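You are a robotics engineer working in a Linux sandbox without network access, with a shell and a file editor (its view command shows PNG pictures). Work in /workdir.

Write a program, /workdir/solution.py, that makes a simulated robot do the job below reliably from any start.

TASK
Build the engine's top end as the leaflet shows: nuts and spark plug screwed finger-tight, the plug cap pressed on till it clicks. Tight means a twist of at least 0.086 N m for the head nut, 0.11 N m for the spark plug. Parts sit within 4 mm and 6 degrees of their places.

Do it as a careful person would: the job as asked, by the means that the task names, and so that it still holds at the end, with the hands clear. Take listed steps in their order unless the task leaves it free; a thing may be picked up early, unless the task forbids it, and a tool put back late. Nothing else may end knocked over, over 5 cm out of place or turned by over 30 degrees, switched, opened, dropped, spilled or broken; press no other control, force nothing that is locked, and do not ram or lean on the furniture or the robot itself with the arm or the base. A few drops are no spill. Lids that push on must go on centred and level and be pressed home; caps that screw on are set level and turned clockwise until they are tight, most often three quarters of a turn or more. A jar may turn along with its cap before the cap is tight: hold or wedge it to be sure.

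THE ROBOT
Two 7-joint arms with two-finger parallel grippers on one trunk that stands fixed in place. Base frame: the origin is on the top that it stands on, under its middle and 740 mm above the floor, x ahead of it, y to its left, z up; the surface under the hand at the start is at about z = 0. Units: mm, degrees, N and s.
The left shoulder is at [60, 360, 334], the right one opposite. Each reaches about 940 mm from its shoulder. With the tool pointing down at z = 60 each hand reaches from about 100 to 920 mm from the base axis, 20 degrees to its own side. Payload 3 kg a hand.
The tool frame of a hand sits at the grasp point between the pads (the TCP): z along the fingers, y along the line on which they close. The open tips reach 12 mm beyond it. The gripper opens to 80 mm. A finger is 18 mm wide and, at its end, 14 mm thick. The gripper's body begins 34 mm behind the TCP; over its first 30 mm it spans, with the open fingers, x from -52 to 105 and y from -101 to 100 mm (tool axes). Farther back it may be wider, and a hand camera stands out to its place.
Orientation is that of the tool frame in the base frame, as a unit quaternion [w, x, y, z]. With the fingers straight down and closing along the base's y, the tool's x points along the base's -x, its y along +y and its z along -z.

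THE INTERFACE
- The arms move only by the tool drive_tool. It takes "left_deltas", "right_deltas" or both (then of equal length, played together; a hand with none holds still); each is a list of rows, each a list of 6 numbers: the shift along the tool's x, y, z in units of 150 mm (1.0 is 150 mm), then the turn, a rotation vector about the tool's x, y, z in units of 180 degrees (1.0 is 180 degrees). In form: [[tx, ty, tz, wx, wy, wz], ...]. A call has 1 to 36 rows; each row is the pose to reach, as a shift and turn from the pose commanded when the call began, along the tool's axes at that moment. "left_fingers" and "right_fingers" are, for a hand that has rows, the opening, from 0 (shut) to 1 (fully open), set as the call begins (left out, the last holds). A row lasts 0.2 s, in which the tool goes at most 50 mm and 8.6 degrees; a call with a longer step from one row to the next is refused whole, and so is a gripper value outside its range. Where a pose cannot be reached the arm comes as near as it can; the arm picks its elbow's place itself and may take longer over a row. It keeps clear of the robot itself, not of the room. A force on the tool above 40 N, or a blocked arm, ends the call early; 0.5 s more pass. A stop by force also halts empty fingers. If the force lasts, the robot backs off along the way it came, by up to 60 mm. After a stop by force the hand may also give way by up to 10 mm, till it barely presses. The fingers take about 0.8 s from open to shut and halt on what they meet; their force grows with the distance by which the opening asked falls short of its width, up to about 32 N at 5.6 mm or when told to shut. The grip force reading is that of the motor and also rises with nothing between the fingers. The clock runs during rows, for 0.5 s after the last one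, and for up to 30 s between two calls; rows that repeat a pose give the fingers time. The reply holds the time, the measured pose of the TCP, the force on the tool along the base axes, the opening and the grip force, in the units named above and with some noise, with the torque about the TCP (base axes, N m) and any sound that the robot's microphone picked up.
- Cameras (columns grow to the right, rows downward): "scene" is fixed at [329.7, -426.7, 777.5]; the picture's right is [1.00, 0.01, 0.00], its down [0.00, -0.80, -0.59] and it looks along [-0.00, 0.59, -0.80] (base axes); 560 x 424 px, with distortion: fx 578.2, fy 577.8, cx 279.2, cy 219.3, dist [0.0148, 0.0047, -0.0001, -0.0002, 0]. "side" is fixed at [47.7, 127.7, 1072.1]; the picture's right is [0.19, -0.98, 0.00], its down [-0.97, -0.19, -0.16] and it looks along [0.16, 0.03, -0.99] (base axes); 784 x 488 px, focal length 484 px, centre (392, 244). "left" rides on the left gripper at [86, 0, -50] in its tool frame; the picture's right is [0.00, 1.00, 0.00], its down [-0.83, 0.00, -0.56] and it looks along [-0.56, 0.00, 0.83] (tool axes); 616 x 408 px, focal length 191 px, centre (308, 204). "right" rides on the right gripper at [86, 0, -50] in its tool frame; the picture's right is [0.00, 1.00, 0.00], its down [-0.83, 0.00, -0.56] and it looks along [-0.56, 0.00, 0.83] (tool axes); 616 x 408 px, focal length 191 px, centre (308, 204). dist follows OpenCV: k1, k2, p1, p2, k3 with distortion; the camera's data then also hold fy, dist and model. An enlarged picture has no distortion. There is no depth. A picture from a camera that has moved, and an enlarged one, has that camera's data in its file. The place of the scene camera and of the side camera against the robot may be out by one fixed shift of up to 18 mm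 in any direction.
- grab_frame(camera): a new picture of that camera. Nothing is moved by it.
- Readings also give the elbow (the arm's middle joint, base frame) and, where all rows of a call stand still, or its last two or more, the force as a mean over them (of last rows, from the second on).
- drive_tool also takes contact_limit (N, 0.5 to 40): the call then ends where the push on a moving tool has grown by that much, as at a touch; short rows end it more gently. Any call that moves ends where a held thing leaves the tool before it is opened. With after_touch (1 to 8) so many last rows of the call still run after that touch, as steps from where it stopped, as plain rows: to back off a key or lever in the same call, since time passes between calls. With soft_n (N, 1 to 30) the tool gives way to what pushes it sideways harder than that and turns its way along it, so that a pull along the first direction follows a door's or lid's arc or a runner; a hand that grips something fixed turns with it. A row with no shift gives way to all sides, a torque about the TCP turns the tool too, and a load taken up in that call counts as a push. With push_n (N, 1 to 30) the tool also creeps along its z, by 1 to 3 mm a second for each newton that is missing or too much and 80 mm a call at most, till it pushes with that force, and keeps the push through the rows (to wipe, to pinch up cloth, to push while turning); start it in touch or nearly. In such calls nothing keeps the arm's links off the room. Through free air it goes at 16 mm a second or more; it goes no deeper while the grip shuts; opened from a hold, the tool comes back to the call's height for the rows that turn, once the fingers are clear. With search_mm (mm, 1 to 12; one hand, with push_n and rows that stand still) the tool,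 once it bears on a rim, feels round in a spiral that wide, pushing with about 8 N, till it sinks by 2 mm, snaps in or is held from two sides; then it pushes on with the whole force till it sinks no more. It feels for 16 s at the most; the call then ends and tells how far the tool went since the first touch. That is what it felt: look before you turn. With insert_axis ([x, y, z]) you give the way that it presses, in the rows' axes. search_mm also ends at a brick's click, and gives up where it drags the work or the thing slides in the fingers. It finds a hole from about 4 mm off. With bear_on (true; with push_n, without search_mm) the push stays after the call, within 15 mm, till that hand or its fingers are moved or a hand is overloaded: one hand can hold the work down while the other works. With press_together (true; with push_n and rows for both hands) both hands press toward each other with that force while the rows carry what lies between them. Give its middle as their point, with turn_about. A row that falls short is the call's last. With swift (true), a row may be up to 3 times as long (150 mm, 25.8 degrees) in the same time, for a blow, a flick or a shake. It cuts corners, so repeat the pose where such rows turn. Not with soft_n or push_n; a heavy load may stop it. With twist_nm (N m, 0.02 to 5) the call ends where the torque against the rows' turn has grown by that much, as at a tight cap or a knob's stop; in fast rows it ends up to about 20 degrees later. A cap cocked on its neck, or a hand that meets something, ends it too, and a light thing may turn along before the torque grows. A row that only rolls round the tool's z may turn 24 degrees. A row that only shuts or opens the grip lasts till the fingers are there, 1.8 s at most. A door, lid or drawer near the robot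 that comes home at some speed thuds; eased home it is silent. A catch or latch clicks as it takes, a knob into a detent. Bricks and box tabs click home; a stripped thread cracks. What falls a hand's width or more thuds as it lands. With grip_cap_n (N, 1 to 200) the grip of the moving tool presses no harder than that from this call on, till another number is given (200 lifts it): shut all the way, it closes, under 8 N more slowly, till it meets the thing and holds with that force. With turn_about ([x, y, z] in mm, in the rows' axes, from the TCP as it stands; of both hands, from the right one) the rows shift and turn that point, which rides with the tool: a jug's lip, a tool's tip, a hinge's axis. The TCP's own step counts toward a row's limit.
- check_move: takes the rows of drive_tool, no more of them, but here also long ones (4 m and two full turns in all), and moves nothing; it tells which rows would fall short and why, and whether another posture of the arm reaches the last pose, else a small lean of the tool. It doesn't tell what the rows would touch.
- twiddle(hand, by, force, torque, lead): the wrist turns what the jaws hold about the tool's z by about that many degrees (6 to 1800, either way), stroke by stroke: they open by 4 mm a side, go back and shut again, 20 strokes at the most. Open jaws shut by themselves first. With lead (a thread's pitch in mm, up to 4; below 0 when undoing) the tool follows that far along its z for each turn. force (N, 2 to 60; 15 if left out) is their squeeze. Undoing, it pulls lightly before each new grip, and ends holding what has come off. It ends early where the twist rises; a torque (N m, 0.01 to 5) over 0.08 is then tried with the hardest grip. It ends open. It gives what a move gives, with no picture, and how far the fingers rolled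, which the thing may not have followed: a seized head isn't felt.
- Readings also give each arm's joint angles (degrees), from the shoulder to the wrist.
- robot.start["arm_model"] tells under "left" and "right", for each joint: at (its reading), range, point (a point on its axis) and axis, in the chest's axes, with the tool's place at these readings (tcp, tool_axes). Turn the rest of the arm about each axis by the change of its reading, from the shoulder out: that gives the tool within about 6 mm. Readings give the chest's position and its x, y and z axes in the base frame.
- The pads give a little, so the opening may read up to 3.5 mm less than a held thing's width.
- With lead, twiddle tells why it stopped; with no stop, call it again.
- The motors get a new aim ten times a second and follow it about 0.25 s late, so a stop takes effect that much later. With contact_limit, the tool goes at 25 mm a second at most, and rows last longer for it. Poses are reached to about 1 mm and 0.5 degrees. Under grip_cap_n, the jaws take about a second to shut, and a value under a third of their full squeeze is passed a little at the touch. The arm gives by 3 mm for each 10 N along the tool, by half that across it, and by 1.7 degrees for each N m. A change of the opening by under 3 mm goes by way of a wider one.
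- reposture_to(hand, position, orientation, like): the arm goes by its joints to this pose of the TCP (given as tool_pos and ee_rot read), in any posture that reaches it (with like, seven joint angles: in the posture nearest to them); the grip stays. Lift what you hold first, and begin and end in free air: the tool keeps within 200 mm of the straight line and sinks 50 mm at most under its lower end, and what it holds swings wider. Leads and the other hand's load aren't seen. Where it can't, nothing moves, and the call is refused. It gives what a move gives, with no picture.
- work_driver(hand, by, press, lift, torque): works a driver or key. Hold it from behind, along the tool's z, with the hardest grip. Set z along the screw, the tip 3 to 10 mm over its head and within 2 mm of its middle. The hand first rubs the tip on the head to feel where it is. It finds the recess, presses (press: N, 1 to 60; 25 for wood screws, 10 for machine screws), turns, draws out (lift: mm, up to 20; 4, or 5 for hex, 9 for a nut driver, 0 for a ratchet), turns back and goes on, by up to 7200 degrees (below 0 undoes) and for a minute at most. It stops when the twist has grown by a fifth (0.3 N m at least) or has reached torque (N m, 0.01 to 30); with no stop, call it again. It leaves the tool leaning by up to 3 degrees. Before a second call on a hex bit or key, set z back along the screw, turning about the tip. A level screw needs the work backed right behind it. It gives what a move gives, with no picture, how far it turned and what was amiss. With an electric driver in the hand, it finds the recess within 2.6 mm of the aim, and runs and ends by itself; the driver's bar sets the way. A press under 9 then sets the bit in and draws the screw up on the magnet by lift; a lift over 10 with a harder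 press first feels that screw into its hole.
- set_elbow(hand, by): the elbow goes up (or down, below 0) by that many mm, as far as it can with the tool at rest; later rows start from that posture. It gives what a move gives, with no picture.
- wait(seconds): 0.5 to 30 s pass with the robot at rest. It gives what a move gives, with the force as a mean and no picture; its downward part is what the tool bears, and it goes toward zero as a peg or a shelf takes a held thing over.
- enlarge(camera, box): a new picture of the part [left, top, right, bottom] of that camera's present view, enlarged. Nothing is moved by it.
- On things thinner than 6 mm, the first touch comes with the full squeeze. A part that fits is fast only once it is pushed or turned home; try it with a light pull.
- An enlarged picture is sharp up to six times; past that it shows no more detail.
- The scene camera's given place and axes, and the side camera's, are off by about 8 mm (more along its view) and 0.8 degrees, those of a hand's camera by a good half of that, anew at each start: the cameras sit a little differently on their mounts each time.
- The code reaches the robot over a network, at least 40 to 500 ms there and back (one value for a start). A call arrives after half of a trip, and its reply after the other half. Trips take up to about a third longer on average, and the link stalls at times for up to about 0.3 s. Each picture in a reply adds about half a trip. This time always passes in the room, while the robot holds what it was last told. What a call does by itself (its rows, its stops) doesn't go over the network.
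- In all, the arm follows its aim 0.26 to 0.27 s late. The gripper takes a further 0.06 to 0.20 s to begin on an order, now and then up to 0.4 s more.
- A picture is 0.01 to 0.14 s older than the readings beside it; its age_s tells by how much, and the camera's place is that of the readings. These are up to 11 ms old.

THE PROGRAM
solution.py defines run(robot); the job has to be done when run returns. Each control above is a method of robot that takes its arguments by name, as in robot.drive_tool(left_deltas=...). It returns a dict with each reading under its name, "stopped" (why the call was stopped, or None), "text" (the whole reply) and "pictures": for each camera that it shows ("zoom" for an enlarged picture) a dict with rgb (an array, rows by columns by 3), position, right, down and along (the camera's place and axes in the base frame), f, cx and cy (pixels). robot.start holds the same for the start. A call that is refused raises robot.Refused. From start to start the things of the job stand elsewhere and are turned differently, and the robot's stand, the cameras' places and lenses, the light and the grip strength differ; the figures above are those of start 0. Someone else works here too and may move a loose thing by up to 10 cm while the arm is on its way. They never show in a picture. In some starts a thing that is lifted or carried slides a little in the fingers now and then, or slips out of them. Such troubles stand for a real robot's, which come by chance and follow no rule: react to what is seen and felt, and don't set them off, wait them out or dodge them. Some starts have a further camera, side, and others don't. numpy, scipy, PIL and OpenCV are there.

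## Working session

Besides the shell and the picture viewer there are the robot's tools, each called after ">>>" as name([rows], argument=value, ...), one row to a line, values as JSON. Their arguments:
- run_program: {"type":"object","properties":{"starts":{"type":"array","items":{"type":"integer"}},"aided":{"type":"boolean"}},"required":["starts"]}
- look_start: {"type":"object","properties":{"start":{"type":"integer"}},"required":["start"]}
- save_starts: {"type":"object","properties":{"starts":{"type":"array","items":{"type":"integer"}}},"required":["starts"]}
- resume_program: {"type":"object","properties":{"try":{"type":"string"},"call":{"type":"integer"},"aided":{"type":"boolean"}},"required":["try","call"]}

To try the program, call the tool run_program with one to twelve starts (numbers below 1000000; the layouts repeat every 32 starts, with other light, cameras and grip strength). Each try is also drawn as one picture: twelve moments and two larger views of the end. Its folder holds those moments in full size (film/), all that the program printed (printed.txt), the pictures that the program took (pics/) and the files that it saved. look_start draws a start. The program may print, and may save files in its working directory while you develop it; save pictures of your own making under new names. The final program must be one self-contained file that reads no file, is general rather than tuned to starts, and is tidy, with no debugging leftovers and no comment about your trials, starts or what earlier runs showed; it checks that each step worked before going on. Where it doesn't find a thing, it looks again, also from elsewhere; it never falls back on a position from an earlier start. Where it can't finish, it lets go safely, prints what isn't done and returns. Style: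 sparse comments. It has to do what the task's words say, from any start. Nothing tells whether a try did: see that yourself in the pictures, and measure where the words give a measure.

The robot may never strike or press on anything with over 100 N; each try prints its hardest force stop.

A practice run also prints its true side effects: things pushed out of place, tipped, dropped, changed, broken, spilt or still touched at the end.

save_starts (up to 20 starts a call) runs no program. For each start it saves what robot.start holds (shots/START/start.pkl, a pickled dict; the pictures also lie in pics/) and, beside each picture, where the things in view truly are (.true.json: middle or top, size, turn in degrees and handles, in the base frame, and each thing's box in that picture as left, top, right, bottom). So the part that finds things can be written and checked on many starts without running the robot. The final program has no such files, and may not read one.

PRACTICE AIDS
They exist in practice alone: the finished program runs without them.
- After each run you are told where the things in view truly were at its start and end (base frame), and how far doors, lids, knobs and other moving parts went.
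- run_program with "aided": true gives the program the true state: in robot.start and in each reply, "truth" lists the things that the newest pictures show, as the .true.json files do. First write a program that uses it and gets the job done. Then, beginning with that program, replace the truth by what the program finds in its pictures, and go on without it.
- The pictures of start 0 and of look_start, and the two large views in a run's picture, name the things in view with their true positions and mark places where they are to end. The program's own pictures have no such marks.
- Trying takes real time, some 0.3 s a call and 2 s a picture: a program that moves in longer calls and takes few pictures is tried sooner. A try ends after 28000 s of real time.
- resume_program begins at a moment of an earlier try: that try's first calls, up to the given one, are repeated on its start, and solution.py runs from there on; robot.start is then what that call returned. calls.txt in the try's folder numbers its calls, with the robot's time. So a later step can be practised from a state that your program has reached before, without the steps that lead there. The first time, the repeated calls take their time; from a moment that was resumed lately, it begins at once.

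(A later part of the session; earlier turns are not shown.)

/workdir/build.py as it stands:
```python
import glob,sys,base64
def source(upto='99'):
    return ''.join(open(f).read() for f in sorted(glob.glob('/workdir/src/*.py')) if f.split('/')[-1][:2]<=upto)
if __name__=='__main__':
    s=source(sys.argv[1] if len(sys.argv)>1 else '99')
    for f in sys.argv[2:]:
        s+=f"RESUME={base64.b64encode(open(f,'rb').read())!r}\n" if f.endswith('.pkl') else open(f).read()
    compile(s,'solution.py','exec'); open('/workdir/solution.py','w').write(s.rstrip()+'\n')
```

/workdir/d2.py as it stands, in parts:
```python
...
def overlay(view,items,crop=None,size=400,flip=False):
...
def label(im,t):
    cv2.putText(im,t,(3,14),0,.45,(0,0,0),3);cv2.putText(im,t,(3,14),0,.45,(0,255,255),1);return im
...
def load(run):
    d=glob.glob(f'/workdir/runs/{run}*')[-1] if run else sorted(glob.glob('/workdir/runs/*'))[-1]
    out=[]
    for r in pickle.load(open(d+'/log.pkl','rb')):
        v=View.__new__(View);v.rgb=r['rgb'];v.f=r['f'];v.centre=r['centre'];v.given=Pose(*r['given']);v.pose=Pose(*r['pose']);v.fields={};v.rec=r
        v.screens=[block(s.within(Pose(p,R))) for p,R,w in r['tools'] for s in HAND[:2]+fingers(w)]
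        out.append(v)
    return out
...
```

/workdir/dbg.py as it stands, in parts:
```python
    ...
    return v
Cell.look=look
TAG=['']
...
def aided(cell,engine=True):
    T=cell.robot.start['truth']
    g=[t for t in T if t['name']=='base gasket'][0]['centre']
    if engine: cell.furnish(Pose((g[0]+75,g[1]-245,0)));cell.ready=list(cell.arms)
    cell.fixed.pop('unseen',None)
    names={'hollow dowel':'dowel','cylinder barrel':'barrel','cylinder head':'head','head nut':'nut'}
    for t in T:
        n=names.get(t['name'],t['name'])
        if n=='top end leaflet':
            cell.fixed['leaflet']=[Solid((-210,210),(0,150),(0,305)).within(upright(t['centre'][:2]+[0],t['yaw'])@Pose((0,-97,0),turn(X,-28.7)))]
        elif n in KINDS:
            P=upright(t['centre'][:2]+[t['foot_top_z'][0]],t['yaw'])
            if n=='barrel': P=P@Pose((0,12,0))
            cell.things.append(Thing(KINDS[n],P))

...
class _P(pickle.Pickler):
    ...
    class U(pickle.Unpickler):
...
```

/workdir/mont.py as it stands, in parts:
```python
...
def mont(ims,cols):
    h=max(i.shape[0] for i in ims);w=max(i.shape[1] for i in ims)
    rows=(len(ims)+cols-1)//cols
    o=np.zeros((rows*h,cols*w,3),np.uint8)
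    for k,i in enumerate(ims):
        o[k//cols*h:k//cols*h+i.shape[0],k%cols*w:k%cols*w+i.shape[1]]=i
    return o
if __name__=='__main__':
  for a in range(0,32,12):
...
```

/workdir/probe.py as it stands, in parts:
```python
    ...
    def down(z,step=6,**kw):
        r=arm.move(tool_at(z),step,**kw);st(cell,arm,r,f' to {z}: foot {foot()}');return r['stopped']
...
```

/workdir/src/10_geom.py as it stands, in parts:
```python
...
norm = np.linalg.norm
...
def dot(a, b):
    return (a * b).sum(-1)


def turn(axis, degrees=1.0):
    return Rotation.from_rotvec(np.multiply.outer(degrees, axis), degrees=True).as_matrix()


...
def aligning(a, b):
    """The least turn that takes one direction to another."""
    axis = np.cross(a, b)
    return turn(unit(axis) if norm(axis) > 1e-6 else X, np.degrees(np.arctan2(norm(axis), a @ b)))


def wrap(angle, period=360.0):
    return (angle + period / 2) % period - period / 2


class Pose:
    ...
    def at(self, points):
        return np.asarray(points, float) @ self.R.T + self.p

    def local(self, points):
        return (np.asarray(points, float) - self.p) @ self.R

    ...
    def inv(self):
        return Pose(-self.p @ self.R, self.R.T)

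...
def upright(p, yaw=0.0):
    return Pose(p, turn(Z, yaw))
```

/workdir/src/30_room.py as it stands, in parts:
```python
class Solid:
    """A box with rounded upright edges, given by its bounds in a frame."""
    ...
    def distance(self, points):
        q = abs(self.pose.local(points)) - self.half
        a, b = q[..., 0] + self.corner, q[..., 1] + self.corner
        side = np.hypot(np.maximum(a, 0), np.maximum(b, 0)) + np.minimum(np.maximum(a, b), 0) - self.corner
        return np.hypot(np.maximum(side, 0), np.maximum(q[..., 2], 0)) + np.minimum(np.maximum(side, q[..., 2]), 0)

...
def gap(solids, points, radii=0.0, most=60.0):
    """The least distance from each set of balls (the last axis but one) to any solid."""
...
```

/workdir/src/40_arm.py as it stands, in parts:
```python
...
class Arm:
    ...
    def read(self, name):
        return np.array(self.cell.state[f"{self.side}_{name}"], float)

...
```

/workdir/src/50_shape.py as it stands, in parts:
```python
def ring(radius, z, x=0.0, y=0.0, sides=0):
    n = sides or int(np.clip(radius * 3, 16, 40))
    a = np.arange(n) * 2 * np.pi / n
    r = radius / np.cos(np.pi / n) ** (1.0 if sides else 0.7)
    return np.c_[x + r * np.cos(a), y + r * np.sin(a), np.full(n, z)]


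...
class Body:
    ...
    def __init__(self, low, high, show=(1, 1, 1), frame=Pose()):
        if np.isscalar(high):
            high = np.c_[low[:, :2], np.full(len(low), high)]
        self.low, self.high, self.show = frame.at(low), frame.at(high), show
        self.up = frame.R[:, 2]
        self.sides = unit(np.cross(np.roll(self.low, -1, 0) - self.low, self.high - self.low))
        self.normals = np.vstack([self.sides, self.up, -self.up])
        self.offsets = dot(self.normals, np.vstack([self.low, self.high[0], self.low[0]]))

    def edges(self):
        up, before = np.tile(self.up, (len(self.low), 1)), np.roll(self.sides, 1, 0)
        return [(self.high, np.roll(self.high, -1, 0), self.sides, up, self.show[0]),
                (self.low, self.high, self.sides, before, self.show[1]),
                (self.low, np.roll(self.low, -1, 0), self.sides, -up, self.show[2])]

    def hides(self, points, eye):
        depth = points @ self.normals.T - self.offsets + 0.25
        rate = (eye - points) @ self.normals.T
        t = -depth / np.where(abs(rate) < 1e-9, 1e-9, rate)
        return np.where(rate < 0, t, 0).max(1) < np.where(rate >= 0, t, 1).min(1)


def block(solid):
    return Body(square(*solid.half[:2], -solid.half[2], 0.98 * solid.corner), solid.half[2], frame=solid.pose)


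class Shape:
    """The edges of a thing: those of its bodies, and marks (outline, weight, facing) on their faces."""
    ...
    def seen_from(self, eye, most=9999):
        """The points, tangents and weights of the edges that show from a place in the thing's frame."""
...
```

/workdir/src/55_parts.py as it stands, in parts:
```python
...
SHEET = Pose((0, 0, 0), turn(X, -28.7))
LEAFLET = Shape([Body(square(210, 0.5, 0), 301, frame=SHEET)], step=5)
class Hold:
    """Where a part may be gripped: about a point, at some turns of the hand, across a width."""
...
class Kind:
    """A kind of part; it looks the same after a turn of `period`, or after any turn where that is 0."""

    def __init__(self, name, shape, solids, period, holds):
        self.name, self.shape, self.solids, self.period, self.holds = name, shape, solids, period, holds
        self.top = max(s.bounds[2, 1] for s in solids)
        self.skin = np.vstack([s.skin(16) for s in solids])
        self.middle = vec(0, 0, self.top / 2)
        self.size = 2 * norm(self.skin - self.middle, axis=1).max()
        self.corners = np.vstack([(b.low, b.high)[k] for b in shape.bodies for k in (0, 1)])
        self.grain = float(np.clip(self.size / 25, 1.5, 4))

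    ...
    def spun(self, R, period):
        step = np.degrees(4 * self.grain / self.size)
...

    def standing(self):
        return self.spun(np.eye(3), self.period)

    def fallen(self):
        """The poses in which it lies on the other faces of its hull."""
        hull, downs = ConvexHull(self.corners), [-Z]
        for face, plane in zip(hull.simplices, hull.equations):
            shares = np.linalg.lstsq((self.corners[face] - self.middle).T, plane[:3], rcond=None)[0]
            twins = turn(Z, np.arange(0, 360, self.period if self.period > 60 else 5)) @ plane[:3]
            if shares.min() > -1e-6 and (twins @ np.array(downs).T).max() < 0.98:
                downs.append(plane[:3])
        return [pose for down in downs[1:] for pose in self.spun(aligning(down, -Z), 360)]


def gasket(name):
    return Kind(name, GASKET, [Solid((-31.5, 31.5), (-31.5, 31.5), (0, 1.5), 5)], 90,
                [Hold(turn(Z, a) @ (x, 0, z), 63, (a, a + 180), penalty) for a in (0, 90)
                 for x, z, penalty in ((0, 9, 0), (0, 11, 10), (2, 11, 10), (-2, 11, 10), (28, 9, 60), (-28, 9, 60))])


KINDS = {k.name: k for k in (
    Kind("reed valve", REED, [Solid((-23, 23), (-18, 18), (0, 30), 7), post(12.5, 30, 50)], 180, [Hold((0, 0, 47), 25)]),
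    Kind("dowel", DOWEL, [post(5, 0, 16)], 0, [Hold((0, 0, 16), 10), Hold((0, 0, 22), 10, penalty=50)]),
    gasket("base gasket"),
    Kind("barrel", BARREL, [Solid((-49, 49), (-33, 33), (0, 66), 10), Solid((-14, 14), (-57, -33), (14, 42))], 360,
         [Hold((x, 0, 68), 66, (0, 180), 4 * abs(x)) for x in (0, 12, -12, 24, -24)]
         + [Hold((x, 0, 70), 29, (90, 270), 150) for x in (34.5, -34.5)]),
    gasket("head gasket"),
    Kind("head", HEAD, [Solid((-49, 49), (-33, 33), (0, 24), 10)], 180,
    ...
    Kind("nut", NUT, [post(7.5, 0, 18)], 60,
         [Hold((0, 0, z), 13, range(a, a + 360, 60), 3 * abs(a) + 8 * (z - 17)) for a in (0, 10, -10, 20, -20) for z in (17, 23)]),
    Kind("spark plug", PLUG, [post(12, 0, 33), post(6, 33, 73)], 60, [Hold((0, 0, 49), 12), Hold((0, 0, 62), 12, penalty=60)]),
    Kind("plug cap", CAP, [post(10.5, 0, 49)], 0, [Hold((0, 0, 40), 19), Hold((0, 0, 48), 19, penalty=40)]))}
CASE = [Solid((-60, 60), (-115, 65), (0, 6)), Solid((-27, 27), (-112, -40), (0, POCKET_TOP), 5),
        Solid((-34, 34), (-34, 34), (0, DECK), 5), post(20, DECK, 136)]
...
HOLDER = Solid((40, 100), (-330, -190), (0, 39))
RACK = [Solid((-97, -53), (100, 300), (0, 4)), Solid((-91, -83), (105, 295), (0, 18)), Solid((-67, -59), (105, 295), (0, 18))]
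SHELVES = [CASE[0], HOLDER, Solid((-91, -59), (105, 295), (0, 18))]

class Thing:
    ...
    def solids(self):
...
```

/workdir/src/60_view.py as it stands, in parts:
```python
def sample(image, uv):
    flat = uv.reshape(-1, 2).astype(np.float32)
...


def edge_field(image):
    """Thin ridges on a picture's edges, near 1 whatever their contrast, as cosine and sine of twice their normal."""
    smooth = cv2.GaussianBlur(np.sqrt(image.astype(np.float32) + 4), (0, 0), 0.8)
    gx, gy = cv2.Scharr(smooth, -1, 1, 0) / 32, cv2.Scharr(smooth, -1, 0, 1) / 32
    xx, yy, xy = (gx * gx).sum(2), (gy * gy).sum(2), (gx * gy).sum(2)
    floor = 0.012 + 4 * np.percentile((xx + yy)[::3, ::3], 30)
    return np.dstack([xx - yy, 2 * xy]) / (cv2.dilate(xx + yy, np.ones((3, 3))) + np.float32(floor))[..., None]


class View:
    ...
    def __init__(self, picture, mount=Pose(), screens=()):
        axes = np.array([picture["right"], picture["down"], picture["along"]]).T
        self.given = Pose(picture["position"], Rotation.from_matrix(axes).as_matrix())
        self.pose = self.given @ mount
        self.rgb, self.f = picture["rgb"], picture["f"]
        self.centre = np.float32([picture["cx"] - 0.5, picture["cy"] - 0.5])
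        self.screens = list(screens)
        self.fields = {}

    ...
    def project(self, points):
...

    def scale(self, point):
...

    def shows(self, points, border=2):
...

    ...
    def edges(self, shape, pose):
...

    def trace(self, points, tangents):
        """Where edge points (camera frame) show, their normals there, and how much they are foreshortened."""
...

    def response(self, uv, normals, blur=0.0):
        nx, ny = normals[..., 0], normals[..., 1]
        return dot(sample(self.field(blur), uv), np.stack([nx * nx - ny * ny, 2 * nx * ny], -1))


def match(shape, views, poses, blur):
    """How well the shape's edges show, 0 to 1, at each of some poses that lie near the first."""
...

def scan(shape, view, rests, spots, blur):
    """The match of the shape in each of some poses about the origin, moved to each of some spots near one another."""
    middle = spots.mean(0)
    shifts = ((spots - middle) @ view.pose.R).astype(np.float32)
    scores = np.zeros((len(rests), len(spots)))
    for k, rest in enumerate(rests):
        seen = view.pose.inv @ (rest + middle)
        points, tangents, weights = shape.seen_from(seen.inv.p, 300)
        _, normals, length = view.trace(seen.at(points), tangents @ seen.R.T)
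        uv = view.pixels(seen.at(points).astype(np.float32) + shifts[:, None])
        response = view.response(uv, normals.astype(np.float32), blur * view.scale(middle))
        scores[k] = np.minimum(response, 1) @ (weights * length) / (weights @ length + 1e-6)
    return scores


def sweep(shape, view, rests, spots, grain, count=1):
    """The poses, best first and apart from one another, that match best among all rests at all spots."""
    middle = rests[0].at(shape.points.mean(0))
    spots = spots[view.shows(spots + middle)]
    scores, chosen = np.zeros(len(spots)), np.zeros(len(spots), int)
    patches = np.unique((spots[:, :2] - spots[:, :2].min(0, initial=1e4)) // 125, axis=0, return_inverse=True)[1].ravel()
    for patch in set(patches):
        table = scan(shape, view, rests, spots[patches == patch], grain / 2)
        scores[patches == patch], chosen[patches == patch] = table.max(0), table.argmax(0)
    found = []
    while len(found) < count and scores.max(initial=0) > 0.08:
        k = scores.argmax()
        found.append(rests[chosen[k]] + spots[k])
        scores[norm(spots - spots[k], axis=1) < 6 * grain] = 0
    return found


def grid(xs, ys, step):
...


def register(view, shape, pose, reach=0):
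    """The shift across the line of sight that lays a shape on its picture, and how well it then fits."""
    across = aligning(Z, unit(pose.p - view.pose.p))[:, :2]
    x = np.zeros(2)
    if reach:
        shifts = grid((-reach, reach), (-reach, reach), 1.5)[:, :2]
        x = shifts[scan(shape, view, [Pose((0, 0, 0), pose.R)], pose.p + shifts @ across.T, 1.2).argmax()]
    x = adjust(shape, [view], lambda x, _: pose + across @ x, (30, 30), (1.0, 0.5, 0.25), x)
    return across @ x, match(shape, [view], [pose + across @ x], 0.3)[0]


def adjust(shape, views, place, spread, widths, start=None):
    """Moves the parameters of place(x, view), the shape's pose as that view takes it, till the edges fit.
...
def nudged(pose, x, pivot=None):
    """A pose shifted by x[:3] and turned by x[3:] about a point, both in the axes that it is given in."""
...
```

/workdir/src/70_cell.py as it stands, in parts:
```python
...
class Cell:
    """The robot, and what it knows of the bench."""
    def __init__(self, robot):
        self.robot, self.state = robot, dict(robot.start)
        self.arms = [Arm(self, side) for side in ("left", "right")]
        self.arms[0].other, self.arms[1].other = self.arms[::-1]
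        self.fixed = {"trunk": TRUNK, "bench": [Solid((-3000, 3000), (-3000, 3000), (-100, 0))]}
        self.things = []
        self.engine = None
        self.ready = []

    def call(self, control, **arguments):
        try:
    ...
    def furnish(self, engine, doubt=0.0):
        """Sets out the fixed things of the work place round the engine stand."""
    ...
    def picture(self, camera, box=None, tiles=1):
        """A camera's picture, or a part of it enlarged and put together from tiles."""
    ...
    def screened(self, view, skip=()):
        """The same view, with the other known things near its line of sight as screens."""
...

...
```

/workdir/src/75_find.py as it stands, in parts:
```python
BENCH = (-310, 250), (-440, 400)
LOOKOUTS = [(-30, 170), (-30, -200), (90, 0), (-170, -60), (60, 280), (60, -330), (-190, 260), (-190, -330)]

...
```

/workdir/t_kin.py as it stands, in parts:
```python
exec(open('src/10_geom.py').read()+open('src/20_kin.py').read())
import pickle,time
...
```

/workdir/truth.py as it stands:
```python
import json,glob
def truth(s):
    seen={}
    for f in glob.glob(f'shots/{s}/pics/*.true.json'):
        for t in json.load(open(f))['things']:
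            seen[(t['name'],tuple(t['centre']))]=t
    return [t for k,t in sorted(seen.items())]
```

```bash
cd /workdir; cat >> src/75_find.py <<'E'
def tint(view, points):
    """How much redder than green the picture is at some points, from -1 to 1."""
    r, g, _ = np.median(sample(view.rgb, view.project(points)), 0) + 3
    return (r - g) / (r + g)


class Finder:
    """Finds the parts in the hands' pictures and keeps the cell's list of things up to date."""

    def __init__(self, cell):
        self.cell = cell

    def spots(self, kind, area):
        """The places in an area of the engine's frame where a part could lie, at the height of what is under them."""
        spots = grid(*area, kind.grain)
        for shelf in SHELVES[:2 + kind.name.endswith("gasket")]:
            spots[shelf.distance(spots + Z) < 0, 2] = shelf.bounds[2, 1]
        return self.cell.engine.at(spots)

    def score(self, kind, views, pose):
        """How well a part shows at a pose, from 0 to about 0.7."""
        shown = [v.edges(kind.shape, pose)[2].sum() / kind.shape.seen_from(pose.local(v.pose.p))[2].sum() for v in views]
        score = match(kind.shape, views, [pose], 0.4)[0] * min(1, max(shown) / 0.6)
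        if kind.tint and not kind.tint[0] < tint(views[np.argmax(shown)], pose.at(kind.painted)) < kind.tint[1]:
            return 0.3 * score
        return score

    def fit(self, kind, views, pose, reach=2.0):
        """The pose near this one that fits the views best, and its score."""
        lean = 0.05 if pose.tilt < 1 else 3
        for width in (reach, 0.6):
            pivot, start = pose.at(kind.middle), pose
            spread = (2 * reach, 2 * reach, 0.3 if pose.tilt < 1 else 1.5, lean, lean, 8)
            x = adjust(kind.shape, views, lambda x, _: nudged(start, x, pivot), spread, (width, width / 2))
            pose = nudged(start, x, pivot)
        return self.score(kind, views, pose), pose

    def candidates(self, kind, views, rests, area, count):
        """The best (score, pose) of a kind in an area, away from what is known."""
        spots = self.spots(kind, area)
        spots = spots[gap(self.cell.solids(("bench", "unseen")), (spots + Z * kind.top / 2)[:, None]) > 0.5]
        found = []
        for view in views:
            for pose in sweep(kind.shape, view, rests, spots, kind.grain, count):
                if all(norm(pose.at(kind.middle) - p.at(kind.middle)) > 5 or s < 0.35 for s, p in found):
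                    found.append(self.fit(kind, views, pose, kind.grain))
        return sorted(found, key=lambda f: -f[0])


E
python3 - <<'E'
p='/workdir/src/55_parts.py';s=open(p).read()
s=s.replace('''    def __init__(self, name, shape, solids, period, holds):
        self.name, self.shape, self.solids, self.period, self.holds = name, shape, solids, period, holds
''','''    def __init__(self, name, shape, solids, period, holds, painted=None, tint=None):
        self.name, self.shape, self.solids, self.period, self.holds = name, shape, solids, period, holds
        self.painted, self.tint = painted, tint
''')
s=s.replace("def gasket(name):","def gasket(name, tint):")
s=s.replace("(28, 9, 60), (-28, 9, 60))])","(28, 9, 60), (-28, 9, 60))],\n                ring(25, 1.5), tint)")
s=s.replace('gasket("base gasket")','gasket("base gasket", (-1, -0.03))').replace('gasket("head gasket")','gasket("head gasket", (0.1, 1))')
s=s.replace("Hold((0, 0, 48), 19, penalty=40)]))}","Hold((0, 0, 48), 19, penalty=40)],\n         np.linspace(10 * Z, 40 * Z, 9), (0.25, 1)))}")
open(p,'w').write(s)
E
cat > t4.py <<'E'
from d2 import *
exec(open('dbg.py').read().replace('Cell.look=look',''))
from truth import truth
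NAMES={'hollow dowel':'dowel','cylinder barrel':'barrel','cylinder head':'head','head nut':'nut'}
class Rb:
    def __init__(s,n):
        s.start=pickle.load(open(f'shots/{n%32}/start.pkl','rb'));s.start['truth']=truth(n%32)
def setup(run):
    n=int(run.split('start')[1]);V=[v for v in load(run) if 'engine' in v.rec]
    cell=Cell(Rb(n));cell.furnish(Pose(*V[0].rec['engine']))
    T={}
    for t in truth(n%32)+[t for v in V for t in v.rec['truth']]: T[(t['name'],tuple(t['centre']))]=t
    return cell,V,list(T.values())
RUNS=[d.split('/')[-1] for d in sorted(glob.glob('runs/019*')+glob.glob('runs/020*')) if d!='runs/019_start61']
if __name__=='__main__':
  for run in RUNS[int(sys.argv[1])::2][:int(sys.argv[2])]:
    cell,V,T=setup(run);F=Finder(cell);print(run)
    for name in ('barrel','head','base gasket','head gasket','reed valve','spark plug','plug cap','nut','dowel'):
        k=KINDS[name];t0=time.time();n={'nut':4,'dowel':2}.get(name,1)
        C=F.candidates(k,[cell.screened(v) for v in V[:2]],k.standing(),BENCH,n+2)
        out=[]
        for s,p in C[:n+2]:
            m=p.at(k.middle-(0,12*(name=='barrel'),0));t=min(T,key=lambda t:norm(m-t['centre']));d=norm((m-t['centre'])[:2]);ok=NAMES.get(t['name'],t['name'])==name and d<3
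            out.append(f"{s:.2f}"+(f"+({d:.1f},{wrap(p.yaw-t['yaw'],k.period) if k.period else 0:.0f})" if ok else f"-[{t['name'][-5:] if d<40 else ''}{cell.engine.local(m)[:2].round()}]"))
            if ok and not any(norm(x.pose.p-p.p)<5 for x in cell.things): cell.things.append(Thing(k,p))
        print('  ',name,*out,f'{time.time()-t0:.1f}s',flush=True)
E
(python3 t4.py 0 2 > /tmp/a & python3 t4.py 1 2 > /tmp/b; wait); cat /tmp/a /tmp/b
```

```text
019_start14
   barrel 0.64+(0.4,0) 0.26-[ head[ 66. 288.]] 0.20-[[-4. 44.]] 33.3s
   head 0.54+(1.0,0) 0.19-[asket[-76. 246.]] 0.18-[asket[-75. 143.]] 13.6s
   base gasket 0.79+(0.7,-0) 0.14-[asket[-75. 145.]] 0.14-[asket[-75. 145.]] 9.4s
   head gasket 0.48+(0.6,-0) 0.28-[[ 89. 383.]] 0.26-[[  66. -203.]] 9.6s
   reed valve 0.46+(0.6,0) 0.36-[[-72. 200.]] 0.25-[g cap[  50. -194.]] 23.6s
   spark plug 0.38+(2.4,3) 0.24-[ plug[ -65. -385.]] 0.22-[ head[ 73. 273.]] 9.4s
   plug cap 0.22-[[-48. -73.]] 0.13-[ head[111. 280.]] 0.06-[[ 201. -182.]] 9.9s
   nut 0.56+(0.4,-1) 0.53+(1.0,-0) 0.45+(0.7,-1) 0.42+(0.4,-1) 0.41-[[46. 62.]] 0.35-[[ 207. -166.]] 33.9s
   dowel 0.51+(0.8,0) 0.49-[[-40. 281.]] 0.47+(0.4,0) 0.44-[[ 222. -152.]] 18.5s
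019_start9
   barrel 0.56-[arrel[ 66. 184.]] 0.22-[[  61. -385.]] 0.20-[[-5. 45.]] 30.3s
   head 0.50+(0.5,-0) 0.21-[[ 77. 356.]] 0.18-[asket[-75. 144.]] 14.5s
   base gasket 0.74+(0.5,0) 0.14-[asket[-75. 145.]] 0.14-[asket[-75. 145.]] 9.8s
   head gasket 0.48+(0.5,0) 0.42-[[-2. 42.]] 0.26-[[  66. -202.]] 10.2s
   reed valve 0.59+(1.2,0) 0.36-[[-72. 200.]] 0.29-[[-11.  61.]] 22.6s
   spark plug 0.37+(0.7,0) 0.28-[d nut[ -57. -226.]] 0.25-[g cap[   0. -249.]] 8.1s
   plug cap 0.66+(1.5,0) 0.20-[[-48. -73.]] 0.13-[ head[128. 308.]] 7.6s
   nut 0.60+(2.0,1) 0.59+(0.9,1) 0.37-[dowel[46. 62.]] 0.36+(1.2,-0) 0.35-[d nut[ -53. -225.]] 0.32-[[-38. 281.]] 28.7s
   dowel 0.54-[[-40. 281.]] 0.43+(1.5,0) 0.38+(1.4,0) 0.36-[[-40. 180.]] 9.0s
019_start4
   barrel 0.59+(1.3,-0) 0.21-[[  82. -384.]] 0.19-[[  82. -211.]] 32.1s
   head 0.51+(1.3,-0) 0.17-[asket[-77. 246.]] 0.17-[[  80. -220.]] 12.8s
   base gasket 0.74+(0.6,-0) 0.18-[asket[-75. 145.]] 0.18-[asket[-75. 145.]] 9.8s
   head gasket 0.61+(0.4,-0) 0.26-[[-28.  42.]] 0.25-[[  68. -204.]] 9.2s
   reed valve 0.51+(0.2,-1) 0.40-[[-71. 194.]] 0.30-[[-11.  61.]] 22.1s
   spark plug 0.25-[ plug[  60. -258.]] 0.24-[ head[ 65. 256.]] 0.22-[ head[ 33. 292.]] 8.2s
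   plug cap 0.45+(1.0,0) 0.17-[[  40. -113.]] 0.06-[d nut[ 63. -48.]] 8.1s
   nut 0.59+(0.2,1) 0.43+(2.6,-1) 0.42+(0.1,4) 0.40+(1.7,-1) 0.39-[[45. 62.]] 0.27-[[ 211. -158.]] 27.2s
   dowel 0.54+(0.4,0) 0.53-[[-41. 280.]] 0.44-[[-41. 181.]] 0.42-[d nut[-206. -218.]] 17.5s
020_start1
   barrel 0.56+(0.9,0) 0.27-[ head[ 48. 299.]] 0.21-[g cap[  62. -385.]] 31.1s
   head 0.45+(0.8,0) 0.20-[asket[-76. 246.]] 0.16-[asket[-75. 144.]] 12.0s
   base gasket 0.78+(0.8,0) 0.20-[asket[-74. 145.]] 0.20-[asket[-74. 145.]] 9.8s
   head gasket 0.66+(0.8,-0) 0.34-[[ 0. 43.]] 0.24-[[  68. -202.]] 10.3s
   reed valve 0.46+(0.5,1) 0.30-[[-8. 62.]] 0.23-[[ 170. -280.]] 19.6s
   spark plug 0.32+(0.8,1) 0.28-[g cap[  -3. -199.]] 0.28+(0.8,16) 8.3s
   plug cap 0.20+(0.4,0) 0.14-[[-48. -72.]] 0.10-[d nut[ -87. -314.]] 6.9s
   nut 0.60+(0.2,-0) 0.53+(1.2,-0) 0.52+(0.9,-1) 0.50+(0.2,-1) 0.33-[[ 195. -241.]] 0.24-[[-38. 183.]] 29.6s
   dowel 0.47+(0.3,0) 0.41+(1.1,0) 0.39-[[-40. 280.]] 0.38-[[-40. 180.]] 15.2s
```

```bash
cd /workdir; python3 - <<'E'
p='src/60_view.py';s=open(p).read()
a=s.index("def scan(");b=s.index("def sweep(")
s=s[:a]+'''def scan(shape, view, rests, spots, blur):
    """The match of the shape in each of some poses about the origin, moved to each of some spots near one another."""
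    middle = spots.mean(0)
    shifts = np.float32((spots - middle) @ view.pose.R).T[:, :, None]
    field = view.field(blur * view.scale(middle))
    scores = np.zeros((len(rests), len(spots)))
    for k, rest in enumerate(rests):
        seen = view.pose.inv @ (rest + middle)
        points, tangents, weights = shape.seen_from(seen.inv.p, 130)
        _, normals, length = view.trace(seen.at(points), tangents @ seen.R.T)
        x, y, z = np.float32(seen.at(points)).T[:, None] + shifts
        found = cv2.remap(field, view.centre[0] + view.f * x / z, view.centre[1] + view.f * y / z, cv2.INTER_LINEAR)
        wanted = doubled(normals) * (weights * length)[:, None] / (weights @ length + 1e-6)
        scores[k] = found.reshape(len(spots), -1) @ np.float32(wanted.ravel())
    return scores


'''+s[b:]
s=s.replace('''    def response(self, uv, normals, blur=0.0):
        nx, ny = normals[..., 0], normals[..., 1]
        return dot(sample(self.field(blur), uv), np.stack([nx * nx - ny * ny, 2 * nx * ny], -1))
''','''    def response(self, uv, normals, blur=0.0):
        return dot(sample(self.field(blur), uv), doubled(normals))
''')
s=s.replace('''def edge_field(''','''def doubled(normals):
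    x, y = normals[..., 0], normals[..., 1]
    return np.stack([x * x - y * y, 2 * x * y], -1)


def edge_field(''')
s=s.replace('''picture["rgb"], picture["f"]''','''picture["rgb"], float(picture["f"])''')
open(p,'w').write(s)
p='src/10_geom.py';s=open(p).read()
s=s.replace("return (a * b).sum(-1)",'return np.einsum("...i,...i", a, b)')
open(p,'w').write(s)
E
cat > t5.py <<'E'
from t4 import *
import cProfile,pstats
cell,V,T=setup(RUNS[0]);F=Finder(cell)
def f():
  for name in ('barrel','nut'):
    k=KINDS[name];F.candidates(k,[cell.screened(v) for v in V[:2]],k.standing(),BENCH,4)
cProfile.run('f()','/tmp/p');pstats.Stats('/tmp/p').sort_stats('cumtime').print_stats(22)
E
python3 t5.py | cut -c1-130 | tail -28
```

```text
   Ordered by: cumulative time
   List reduced from 251 to 22 due to restriction <22>

   ncalls  tottime  percall  cumtime  percall filename:lineno(function)
        1    0.000    0.000   14.881   14.881 {built-in method builtins.exec}
        1    0.000    0.000   14.881   14.881 <string>:1(<module>)
        1    0.000    0.000   14.881   14.881 /workdir/t5.py:4(f)
        2    0.006    0.003   14.846    7.423 <string>:1081(candidates)
        4    0.084    0.021   12.912    3.228 <string>:729(sweep)
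       98    4.898    0.050    8.936    0.091 <string>:712(scan)
    14256    2.586    0.000    4.395    0.000 <string>:453(hides)
      172    0.310    0.002    4.227    0.025 <string>:662(shows)
     2435    2.401    0.001    2.401    0.001 {remap}
    32944    1.813    0.000    1.813    0.000 {method 'reduce' of 'numpy.ufunc' objects}
       14    0.001    0.000    1.384    0.099 <string>:1071(fit)
       28    0.123    0.004    1.118    0.040 <string>:761(adjust)
  216/203    0.019    0.000    0.935    0.005 <string>:669(field)
     2526    0.240    0.000    0.891    0.000 <string>:482(seen_from)
    14374    0.009    0.000    0.760    0.000 {method 'max' of 'numpy.ndarray' objects}
    14479    0.009    0.000    0.759    0.000 {method 'min' of 'numpy.ndarray' objects}
      168    0.003    0.000    0.723    0.004 <string>:679(edges)
        2    0.243    0.122    0.635    0.317 <string>:632(edge_field)
        2    0.009    0.005    0.513    0.256 <string>:198(gap)
      112    0.200    0.002    0.506    0.005 <string>:179(distance)
```

```bash
cd /workdir; python3 - <<'E'
p='src/50_shape.py';s=open(p).read()
a=s.index("    def hides(");b=s.index("def block(")
s=s[:a]+'''    def hides(self, points, eye):
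        way, to = points - eye, self.centre - eye
        hidden = (to @ to - self.radius ** 2) * dot(way, way) < (way @ to) ** 2
        if hidden.any():
            depth = self.normals @ points[hidden].T - self.offsets[:, None] + 0.25
            rate = self.normals @ -way[hidden].T
            t = -depth / np.where(abs(rate) < 1e-9, 1e-9, rate)
            hidden[hidden] = np.where(rate < 0, t, 0).max(0) < np.where(rate >= 0, t, 1).min(0)
        return hidden


'''+s[b:]
s=s.replace('''self.low[0]]))

''','''self.low[0]]))
        self.corners = np.vstack([self.low, self.high])
        self.centre = self.corners.mean(0)
        self.radius = norm(self.corners - self.centre, axis=1).max()

''',1)
open(p,'w').write(s)
p='src/55_parts.py';s=open(p).read()
s=s.replace("np.vstack([(b.low, b.high)[k] for b in shape.bodies for k in (0, 1)])","np.vstack([body.corners for body in shape.bodies])")
open(p,'w').write(s)
E
cat > t5.py <<'E'
from t4 import *
rows=[]
for run in RUNS[:3]:
  cell,V,T=setup(run);F=Finder(cell);cell.robot.start['truth']=[t for t in T if NAMES.get(t['name'],t['name']) not in('nut','dowel','spark plug','plug cap')];aided(cell,False)
  W=[cell.screened(v) for v in V]
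  for name,n in (('nut',6),('dowel',5),('spark plug',2),('plug cap',1)):
    k=KINDS[name]
    for s,p in F.candidates(k,W[:2],k.standing(),BENCH,n)[:n]:
        m=p.at(k.middle);t=min(T,key=lambda t:norm(m-t['centre']));ok=NAMES.get(t['name'],t['name'])==name and norm((m-t['centre'])[:2])<4
        if name=='nut' and ok and s>.5: continue
        ims=[]
        for v in W:
            if v.shows(m[None])[0]:
                u=v.project(m);h=k.size*.8*v.scale(m);sc=40/h
                im=cv2.warpAffine(v.rgb[...,::-1].copy(),np.array([[sc,0,40-u[0]*sc],[0,sc,40-u[1]*sc]]),(80,80),flags=cv2.INTER_CUBIC)
                ims.append(label((255*(im/255.)**.7).astype('u1'),f"{match(k.shape,[v],[p],.4)[0]:.2f}"))
            else: ims.append(np.zeros((80,80,3),'u1'))
        rows.append(np.hstack([label(np.zeros((80,70,3),'u1'),f"{name[:3]}{'+' if ok else '-'}{s:.2f}"[:9])]+ims))
cv2.imwrite('v/a.png',mont(rows,4))
E
time python3 t5.py
```

```text
real	0m31.297s
user	0m47.464s
sys	0m0.739s
```

View /workdir/v/a.png

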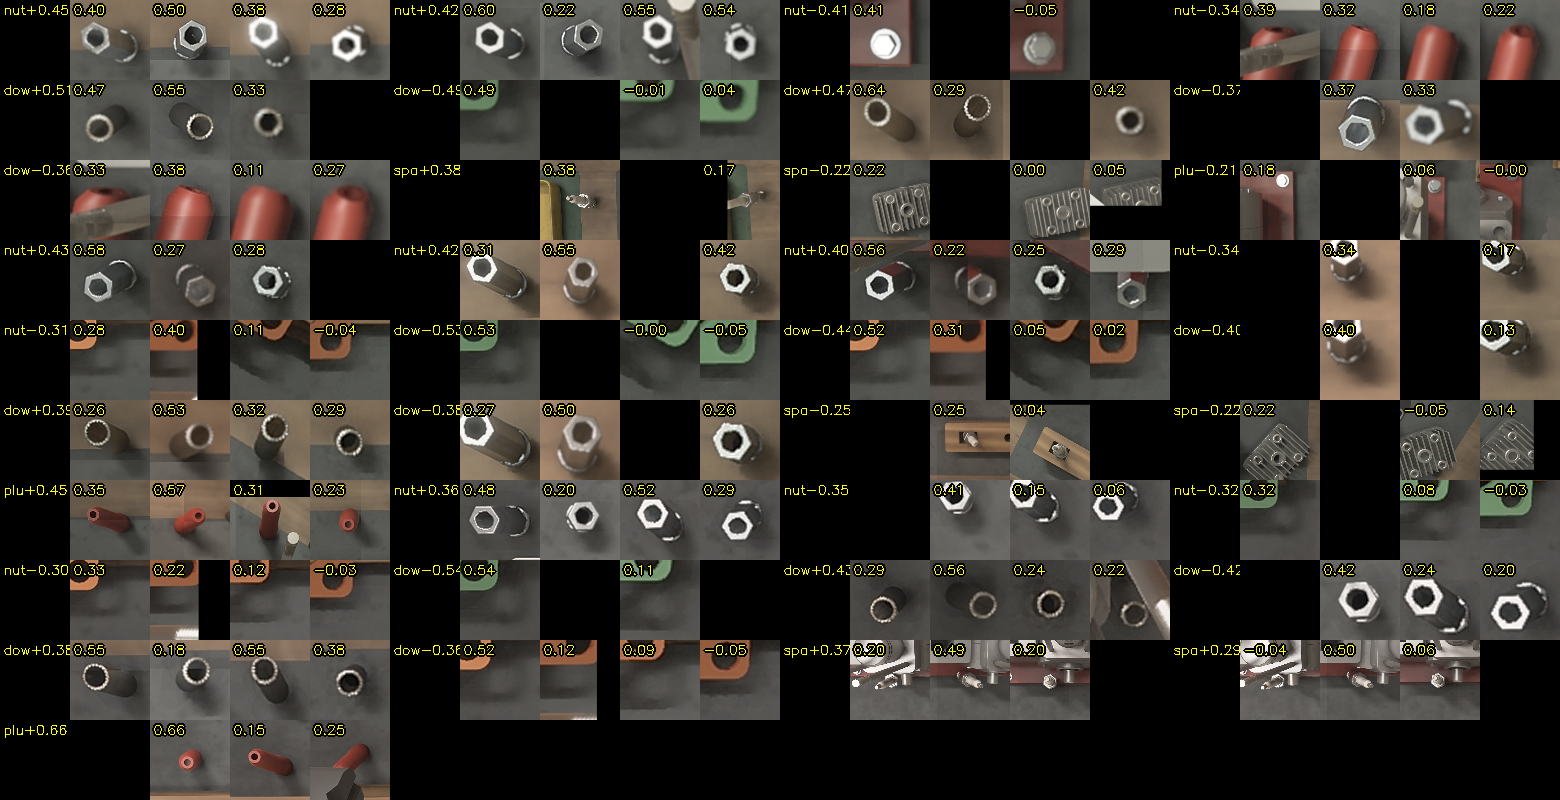

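```bash
cd /workdir; python3 - <<'E'
p='/workdir/src/75_find.py';s=open(p).read()
a=s.index("def tint(")
s=s[:a]+'''class Finder:
    """Finds the parts in the hands' pictures and keeps the cell's list of things up to date."""

    def __init__(self, cell):
        self.cell = cell

    def spots(self, kind, area):
        """The free places in an area of the engine's frame where a part could lie, at the height of what bears it."""
        flat = grid(*area, kind.grain)
        spots = [flat]
        for shelf, height in SHELVES[:3 + kind.name.endswith("gasket")]:
            spots.append(flat[shelf.distance(flat + Z) < 0] + height * Z)
        spots = self.cell.engine.at(np.vstack(spots))
        solids = self.cell.solids(("bench", "unseen", "holder"))
        return spots[gap(solids, (spots + Z * min(kind.top / 2, 5))[:, None], most=5) > 0.5]

    def score(self, kind, views, pose):
        """How surely a part shows at a pose, from 0 to about 0.6; each view may be out by a little."""
        total, count = 0.0, 0.3
        for view in views:
            points, _, weights = view.edges(kind.shape, pose)
            shown = weights.sum() / kind.shape.seen_from(pose.local(view.pose.p))[2].sum()
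            if shown > 0.25:
                shift, fit = register(view, kind.shape, pose, doubt=0.8)
                likely = kind.looks(lambda spots: sample(view.rgb, view.project((pose + shift).at(spots))) + 3.0, points)
                total, count = total + shown * fit * (1 if likely else 0.4), count + shown
        return total / count

    def fit(self, kind, views, pose, reach=2.0):
        """The pose near this one that fits the views best."""
        level = pose.tilt < 1
        for width in (reach, 0.8):
            pivot, start = pose.at(kind.middle), pose
            spread = (2 * width, 2 * width, 0.2, 0.02, 0.02, 8) if level else (2 * width, 2 * width, width, 3, 3, 8)
            x = adjust(kind.shape, views, lambda x, _: nudged(start, x, pivot), spread, (width, width / 2))
            pose = nudged(start, x, pivot)
        return pose

    def candidates(self, kind, views, rests, area, count):
        """Likely places of a kind of part in an area, as (score, thing)."""
        spots, found = self.spots(kind, area), []
        views = [self.cell.screened(view) for view in views]
        for view in views:
            for pose in sweep(kind.shape, view, rests, spots, kind.grain, count):
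                if all(norm(pose.at(kind.middle) - thing.middle) > 4 or score < SURE for score, thing in found):
                    for turned in (0, 180) if kind.period == 360 else (0,):
                        fitted = self.fit(kind, views, pose @ upright((0, 0, 0), turned), kind.grain)
                        found.append((self.score(kind, views, fitted), Thing(kind, fitted)))
        return found

    def missing(self, kind):
        return self.cell.wanted.count(kind.name) - sum(thing.kind is kind for thing in self.cell.things)

    def accept(self, found, least):
        for score, thing in sorted(found, key=lambda f: -f[0]):
            core = thing.pose.at(thing.kind.middle + 0.5 * (thing.kind.skin - thing.kind.middle))
            apart = gap([s for other in self.cell.things for s in other.solids()], core) > 0
            if score > least and apart and self.missing(thing.kind) > 0:
                thing.score = score
                self.cell.things.append(thing)

    def detect(self, views, area, least):
        """Adds the missing parts that these views show: large ones first, standing ones before fallen ones."""
        doubtful = []
        for rests in (Kind.standing, Kind.fallen):
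            for large in (True, False):
                kinds = [k for k in KINDS.values() if self.missing(k) > 0 and (k.size > 80) == large]
                found = [f for k in kinds for f in self.candidates(k, views, rests(k), area, self.missing(k) + 2)]
                self.accept(found, SURE)
                doubtful += found
        self.accept(doubtful, least)

    def find_leaflet(self, views):
        rests = [self.cell.engine.R @ turn(Z, yaw) for yaw in np.arange(-112, -67, 1.5)]
        spots = self.cell.engine.at(grid((90, 280), (-190, 190), 5))
        views = [self.cell.screened(view) for view in views]
        poses = [Pose(p, R) for p in spots[::7] for R in rests[::2]]
        best = poses[len(poses) // 2 + len(rests) // 4]
        pose = poses[match(LEAFLET, views, [best] + poses, 6)[1:].argmax()]
        pose = nudged(pose, adjust(LEAFLET, views, lambda x, _: nudged(pose, x), (15, 15, 0.5, 0.3, 0.3, 3), (8, 4, 2, 1)))
        return match(LEAFLET, views, [pose], 1)[0], pose


'''
s=s.replace("LOOKOUTS =","SURE, LIKELY = 0.38, 0.27\nLOOKOUTS =")
open(p,'w').write(s)

p='/workdir/src/55_parts.py';s=open(p).read()
s=s.replace("holds, painted=None, tint=None):","holds, looks=lambda colours, edges: True):")
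s=s.replace("        self.painted, self.tint = painted, tint\n","        self.looks = looks\n")
s=s.replace('''def gasket(name, tint):''','''def shiny(colours, edges):
    return np.ptp(np.percentile(np.sqrt(colours(edges).mean(1)), (10, 95))) > 1.6


def tinted(spots, low, high):
    """A test of how much redder than green a part is at some spots."""
    def test(colours, _):
        r, g, _ = np.median(colours(spots), 0)
        return low < (r - g) / (r + g) < high
    return test


def gasket(name, low, high):''')
s=s.replace("ring(25, 1.5), tint)","tinted(ring(25, 1.5), low, high))").replace('"base gasket", (-1, -0.03))','"base gasket", -1, -0.03)').replace('"head gasket", (0.1, 1))','"head gasket", 0.1, 1)')
s=s.replace("np.linspace(10 * Z, 40 * Z, 9), (0.25, 1))","tinted(np.linspace(10 * Z, 40 * Z, 9), 0.25, 1))")
s=s.replace("Hold((0, 0, 22), 10, penalty=50)])","Hold((0, 0, 22), 10, penalty=50)], shiny)")
s=s.replace("for z in (17, 23)]),","for z in (17, 23)],\n         shiny),")
s=s.replace("Hold((0, 0, 62), 12, penalty=60)]),","Hold((0, 0, 62), 12, penalty=60)], shiny),")
s=s.replace("SHELVES = [CASE[0], HOLDER, Solid((-91, -59), (105, 295), (0, 18))]","SHELVES = [(CASE[0], 6), (HOLDER, 39), (HOLDER, 5), (Solid((-91, -59), (105, 295), (0, 18)), 18)]")
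s=s.replace('''        hull, downs = ConvexHull(self.corners), [-Z]
''','''        hull, downs = ConvexHull(self.corners), [-Z] + [turn(X, 22) @ -Z] * (self.period <= 60 and self.top > 40)
''')
s=s.replace("self.spun(aligning(down, -Z), 360)]","self.spun(aligning(down, -Z), self.period if down[2] > 0.99 else 360)]")
open(p,'w').write(s)

p='/workdir/src/60_view.py';s=open(p).read()
s=s.replace("def register(view, shape, pose, reach=0):","def register(view, shape, pose, reach=0, doubt=30.0):").replace("(30, 30), (1.0, 0.5, 0.25), x)","(doubt, doubt), (1.0, 0.5, 0.25), x)")
open(p,'w').write(s)
p='/workdir/src/70_cell.py';s=open(p).read()
s=s.replace("        self.ready = []\n","        self.ready = []\n        self.wanted = [name for name in KINDS for _ in range({\"dowel\": 2, \"nut\": 4}.get(name, 1))]\n")
open(p,'w').write(s)
E
python3 - <<'E'
p='/workdir/t4.py';s=open(p).read()
s=s[:s.index("if __name__")]+'''def judge(cell,T,t):
    k,p=t.kind,t.pose
    m=p.at(k.middle-(0,12*(k.name=='barrel'),0));u=min(T,key=lambda u:norm(m-u['centre']));d=norm(m-u['centre']);ok=NAMES.get(u['name'],u['name'])==k.name and d<4
    return ok,f"{k.name[:6]} {t.score:.2f}"+(f"({d:.1f}"+(f",t{p.tilt:.0f}/{u['tilt']}" if u['tilt'] or p.tilt>1 else f",{wrap(p.yaw-u['yaw'],k.period):.0f}" if k.period else '')+")" if ok else f"**[{u['name'][-5:] if d<40 else ''}{cell.engine.local(m).round()}]**")
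if __name__=='__main__':
  for run in RUNS[int(sys.argv[1])::2][:int(sys.argv[2])]:
    cell,V,T=setup(run);F=Finder(cell);t0=time.time()
    s,P=F.find_leaflet(V);u=[t for t in T if t['name']=='top end leaflet'][0];U=upright(u['centre'][:2]+[0],u['yaw'])@Pose((0,-97,0))
    cell.fixed['leaflet']=[Solid((-210,210),(0,150),(0,305),0,U@SHEET)]
    print(run,f'leaflet {s:.2f}',U.local(P.p),f'{P.yaw-U.yaw:.1f} {time.time()-t0:.0f}s')
    F.detect(V,BENCH,LIKELY)
    print('  ',*[judge(cell,T,t)[1] for t in cell.things],[k.name for k in KINDS.values() if F.missing(k)],f'{time.time()-t0:.0f}s',flush=True)
'''
open(p,'w').write(s)
E
export OMP_NUM_THREADS=1 OPENBLAS_NUM_THREADS=1; (python3 t4.py 0 9 > /tmp/a & python3 t4.py 1 9 > /tmp/b; wait); cat /tmp/a /tmp/b
```

```text
019_start14 leaflet 0.82 [-8.33  2.66 -1.37] -0.2 1s
019_start4 leaflet 0.66 [-1.36  2.56 -1.84] -0.2 1sTraceback (most recent call last):
  File "/workdir/t4.py", line 25, in <module>
    F.detect(V,BENCH,LIKELY)
    ~~~~~~~~^^^^^^^^^^^^^^^^
  File "<string>", line 1133, in detect
  File "<string>", line 576, in fallen
TypeError: can't multiply sequence by non-int of type 'numpy.bool'
Traceback (most recent call last):
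  File "/workdir/t4.py", line 25, in <module>
    F.detect(V,BENCH,LIKELY)
    ~~~~~~~~^^^^^^^^^^^^^^^^
  File "<string>", line 1133, in detect
  File "<string>", line 576, in fallen
TypeError: can't multiply sequence by non-int of type 'numpy.bool'
```

```bash
cd /workdir; sed -i 's/\[turn(X, 22) @ -Z\] \* (self.period <= 60 and self.top > 40)/([turn(X, 22) @ -Z] if self.period <= 60 and self.top > 40 else [])/' src/55_parts.py; export OMP_NUM_THREADS=1 OPENBLAS_NUM_THREADS=1; (python3 t4.py 0 3 > /tmp/a & python3 t4.py 1 3 > /tmp/b; wait); cat /tmp/a /tmp/b
```

```text
019_start14 leaflet 0.82 [-8.33  2.66 -1.37] -0.2 1s
   base g 0.67(0.9,-0) head g 0.60(0.8,-0) barrel 0.47**[arrel[-58. 374.  33.]]** head 0.39(1.1,0) nut 0.53(1.1,0) nut 0.51(1.3,-1) nut 0.51(1.0,-1) reed v 0.50(1.1,-0) dowel 0.49(0.8) nut 0.48(1.5,-0) dowel 0.46(0.7) plug c 0.40(3.7,t90/90) spark  0.30(0.9,4) [] 156s
019_start9 leaflet 0.74 [ 0.11  2.12 -0.12] -0.5 1s
   base g 0.66(1.8,0) head g 0.61(1.7,0) barrel 0.56**[arrel[ 66. 184.  32.]]** plug c 0.58(2.5) nut 0.53(2.0,1) nut 0.52(1.8,-1) nut 0.51(2.3,1) dowel 0.50(1.8) reed v 0.46(1.4,-1) dowel 0.46(1.2) spark  0.39(0.7,-1) head 0.40**[[  54. -225.   33.]]** nut 0.30**[ head[104. 291.   9.]]** [] 139s
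020_start10 leaflet 0.65 [-8.55  0.89 -1.54] 0.1 0s
   base g 0.68(1.7,0) head g 0.62(1.5,0) barrel 0.60(1.1,-0) head 0.39(1.7,0) reed v 0.52(1.3,0) nut 0.51(1.3,1) nut 0.49(1.2,-2) nut 0.46(1.6,-1) dowel 0.46(1.0) dowel 0.44(0.7) nut 0.42(1.1,-2) plug c 0.36(1.0) spark  0.33(1.4,-0) [] 135s
019_start4 leaflet 0.66 [-1.36  2.56 -1.84] -0.2 1s
   base g 0.66(0.9,-0) head g 0.61(0.5,-0) barrel 0.57(1.3,-0) plug c 0.59(1.2) nut 0.50(1.4,1) nut 0.50(1.3,4) nut 0.49(1.4,-1) nut 0.48(2.5,0) dowel 0.45(1.5) dowel 0.43(0.6) reed v 0.42(1.0,-1) head 0.38(1.7,-0) ['spark plug'] 132s
020_start1 leaflet 0.63 [89.6  28.19 -0.43] -7.6 1s
   base g 0.66(0.9,0) head g 0.60(0.9,-0) barrel 0.57(1.1,0) head 0.38(1.2,0) nut 0.52(1.2,1) nut 0.51(1.4,-0) nut 0.49(1.0,-1) plug c 0.48(1.2) nut 0.47(1.2,-0) reed v 0.43(0.8,0) dowel 0.41(0.6) dowel 0.41(1.2) spark  0.31(1.0,1) [] 94s
020_start11 leaflet 0.73 [-0.16  1.37  2.28] -0.4 1s
   base g 0.65(1.0,-0) barrel 0.57(1.0,0) head g 0.57(1.0,-0) plug c 0.60(1.3) nut 0.53(1.4,-1) nut 0.52(1.6,1) nut 0.48(1.6,-1) nut 0.48(1.1,-0) reed v 0.47(1.3,1) dowel 0.43(0.4) dowel 0.43(1.3) spark  0.38(0.7,1) head 0.46**[[-285.  -49.   48.]]** [] 98s
```

```bash
cd /workdir; cat > t5.py <<'E'
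from t4 import *
rows=[]
for run,name in (('019_start14','barrel'),('019_start9','barrel'),('019_start4','spark plug'),('020_start1','spark plug'),('020_start1','head')):
  cell,V,T=setup(run);F=Finder(cell);k=KINDS[name]
  t=[t for t in T if NAMES.get(t['name'],t['name'])==name][0];print(t)
  P=upright(t['centre'][:2]+[t['foot_top_z'][0]],t['yaw'])@Pose((0,12*(name=='barrel'),0))
  W=[cell.screened(v) for v in V]
  if not t['tilt']: P=F.fit(k,W,P)
  print(F.score(k,W,P),F.score(k,W,P@upright((0,0,0),180)))
  rows.append(np.hstack([overlay(v if not t['tilt'] else u,[(k.shape,P)],1.3,300) for v,u in zip(W,V)]))
cv2.imwrite('v/a.png',np.vstack(rows))
E
python3 t5.py
```

```text
{'name': 'cylinder barrel', 'centre': [260.0, 505.0, 33.0], 'size': [98.0, 90.0, 66.0], 'yaw': -7.0, 'tilt': 0, 'foot_top_z': [0.0, 66.0]}
0.4621160429910949 0.4727892124401861
{'name': 'cylinder barrel', 'centre': [363.0, 332.0, 33.0], 'size': [98.0, 90.0, 66.0], 'yaw': -74.0, 'tilt': 0, 'foot_top_z': [0.0, 66.0]}
0.5500681399134438 0.5576358629461462
{'name': 'spark plug', 'centre': [385.0, -108.0, 40.0], 'size': [24.0, 21.0, 72.0], 'yaw': 28.0, 'tilt': 24, 'foot_top_z': [1.0, 80.0]}
0.03445580715284498 0.03020992833459173
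{'name': 'spark plug', 'centre': [187.0, 190.0, 36.0], 'size': [24.0, 21.0, 72.0], 'yaw': 75.0, 'tilt': 0, 'foot_top_z': [0.0, 73.0]}
0.015088880526958667 0.015331900053543197
{'name': 'cylinder head', 'centre': [356.0, 420.0, 12.0], 'size': [98.0, 66.0, 24.0], 'yaw': 176.0, 'tilt': 0, 'foot_top_z': [0.0, 24.0], 'box': [327, 24, 367, 88]}
0.029361960967621125 0.028751124237619878
```

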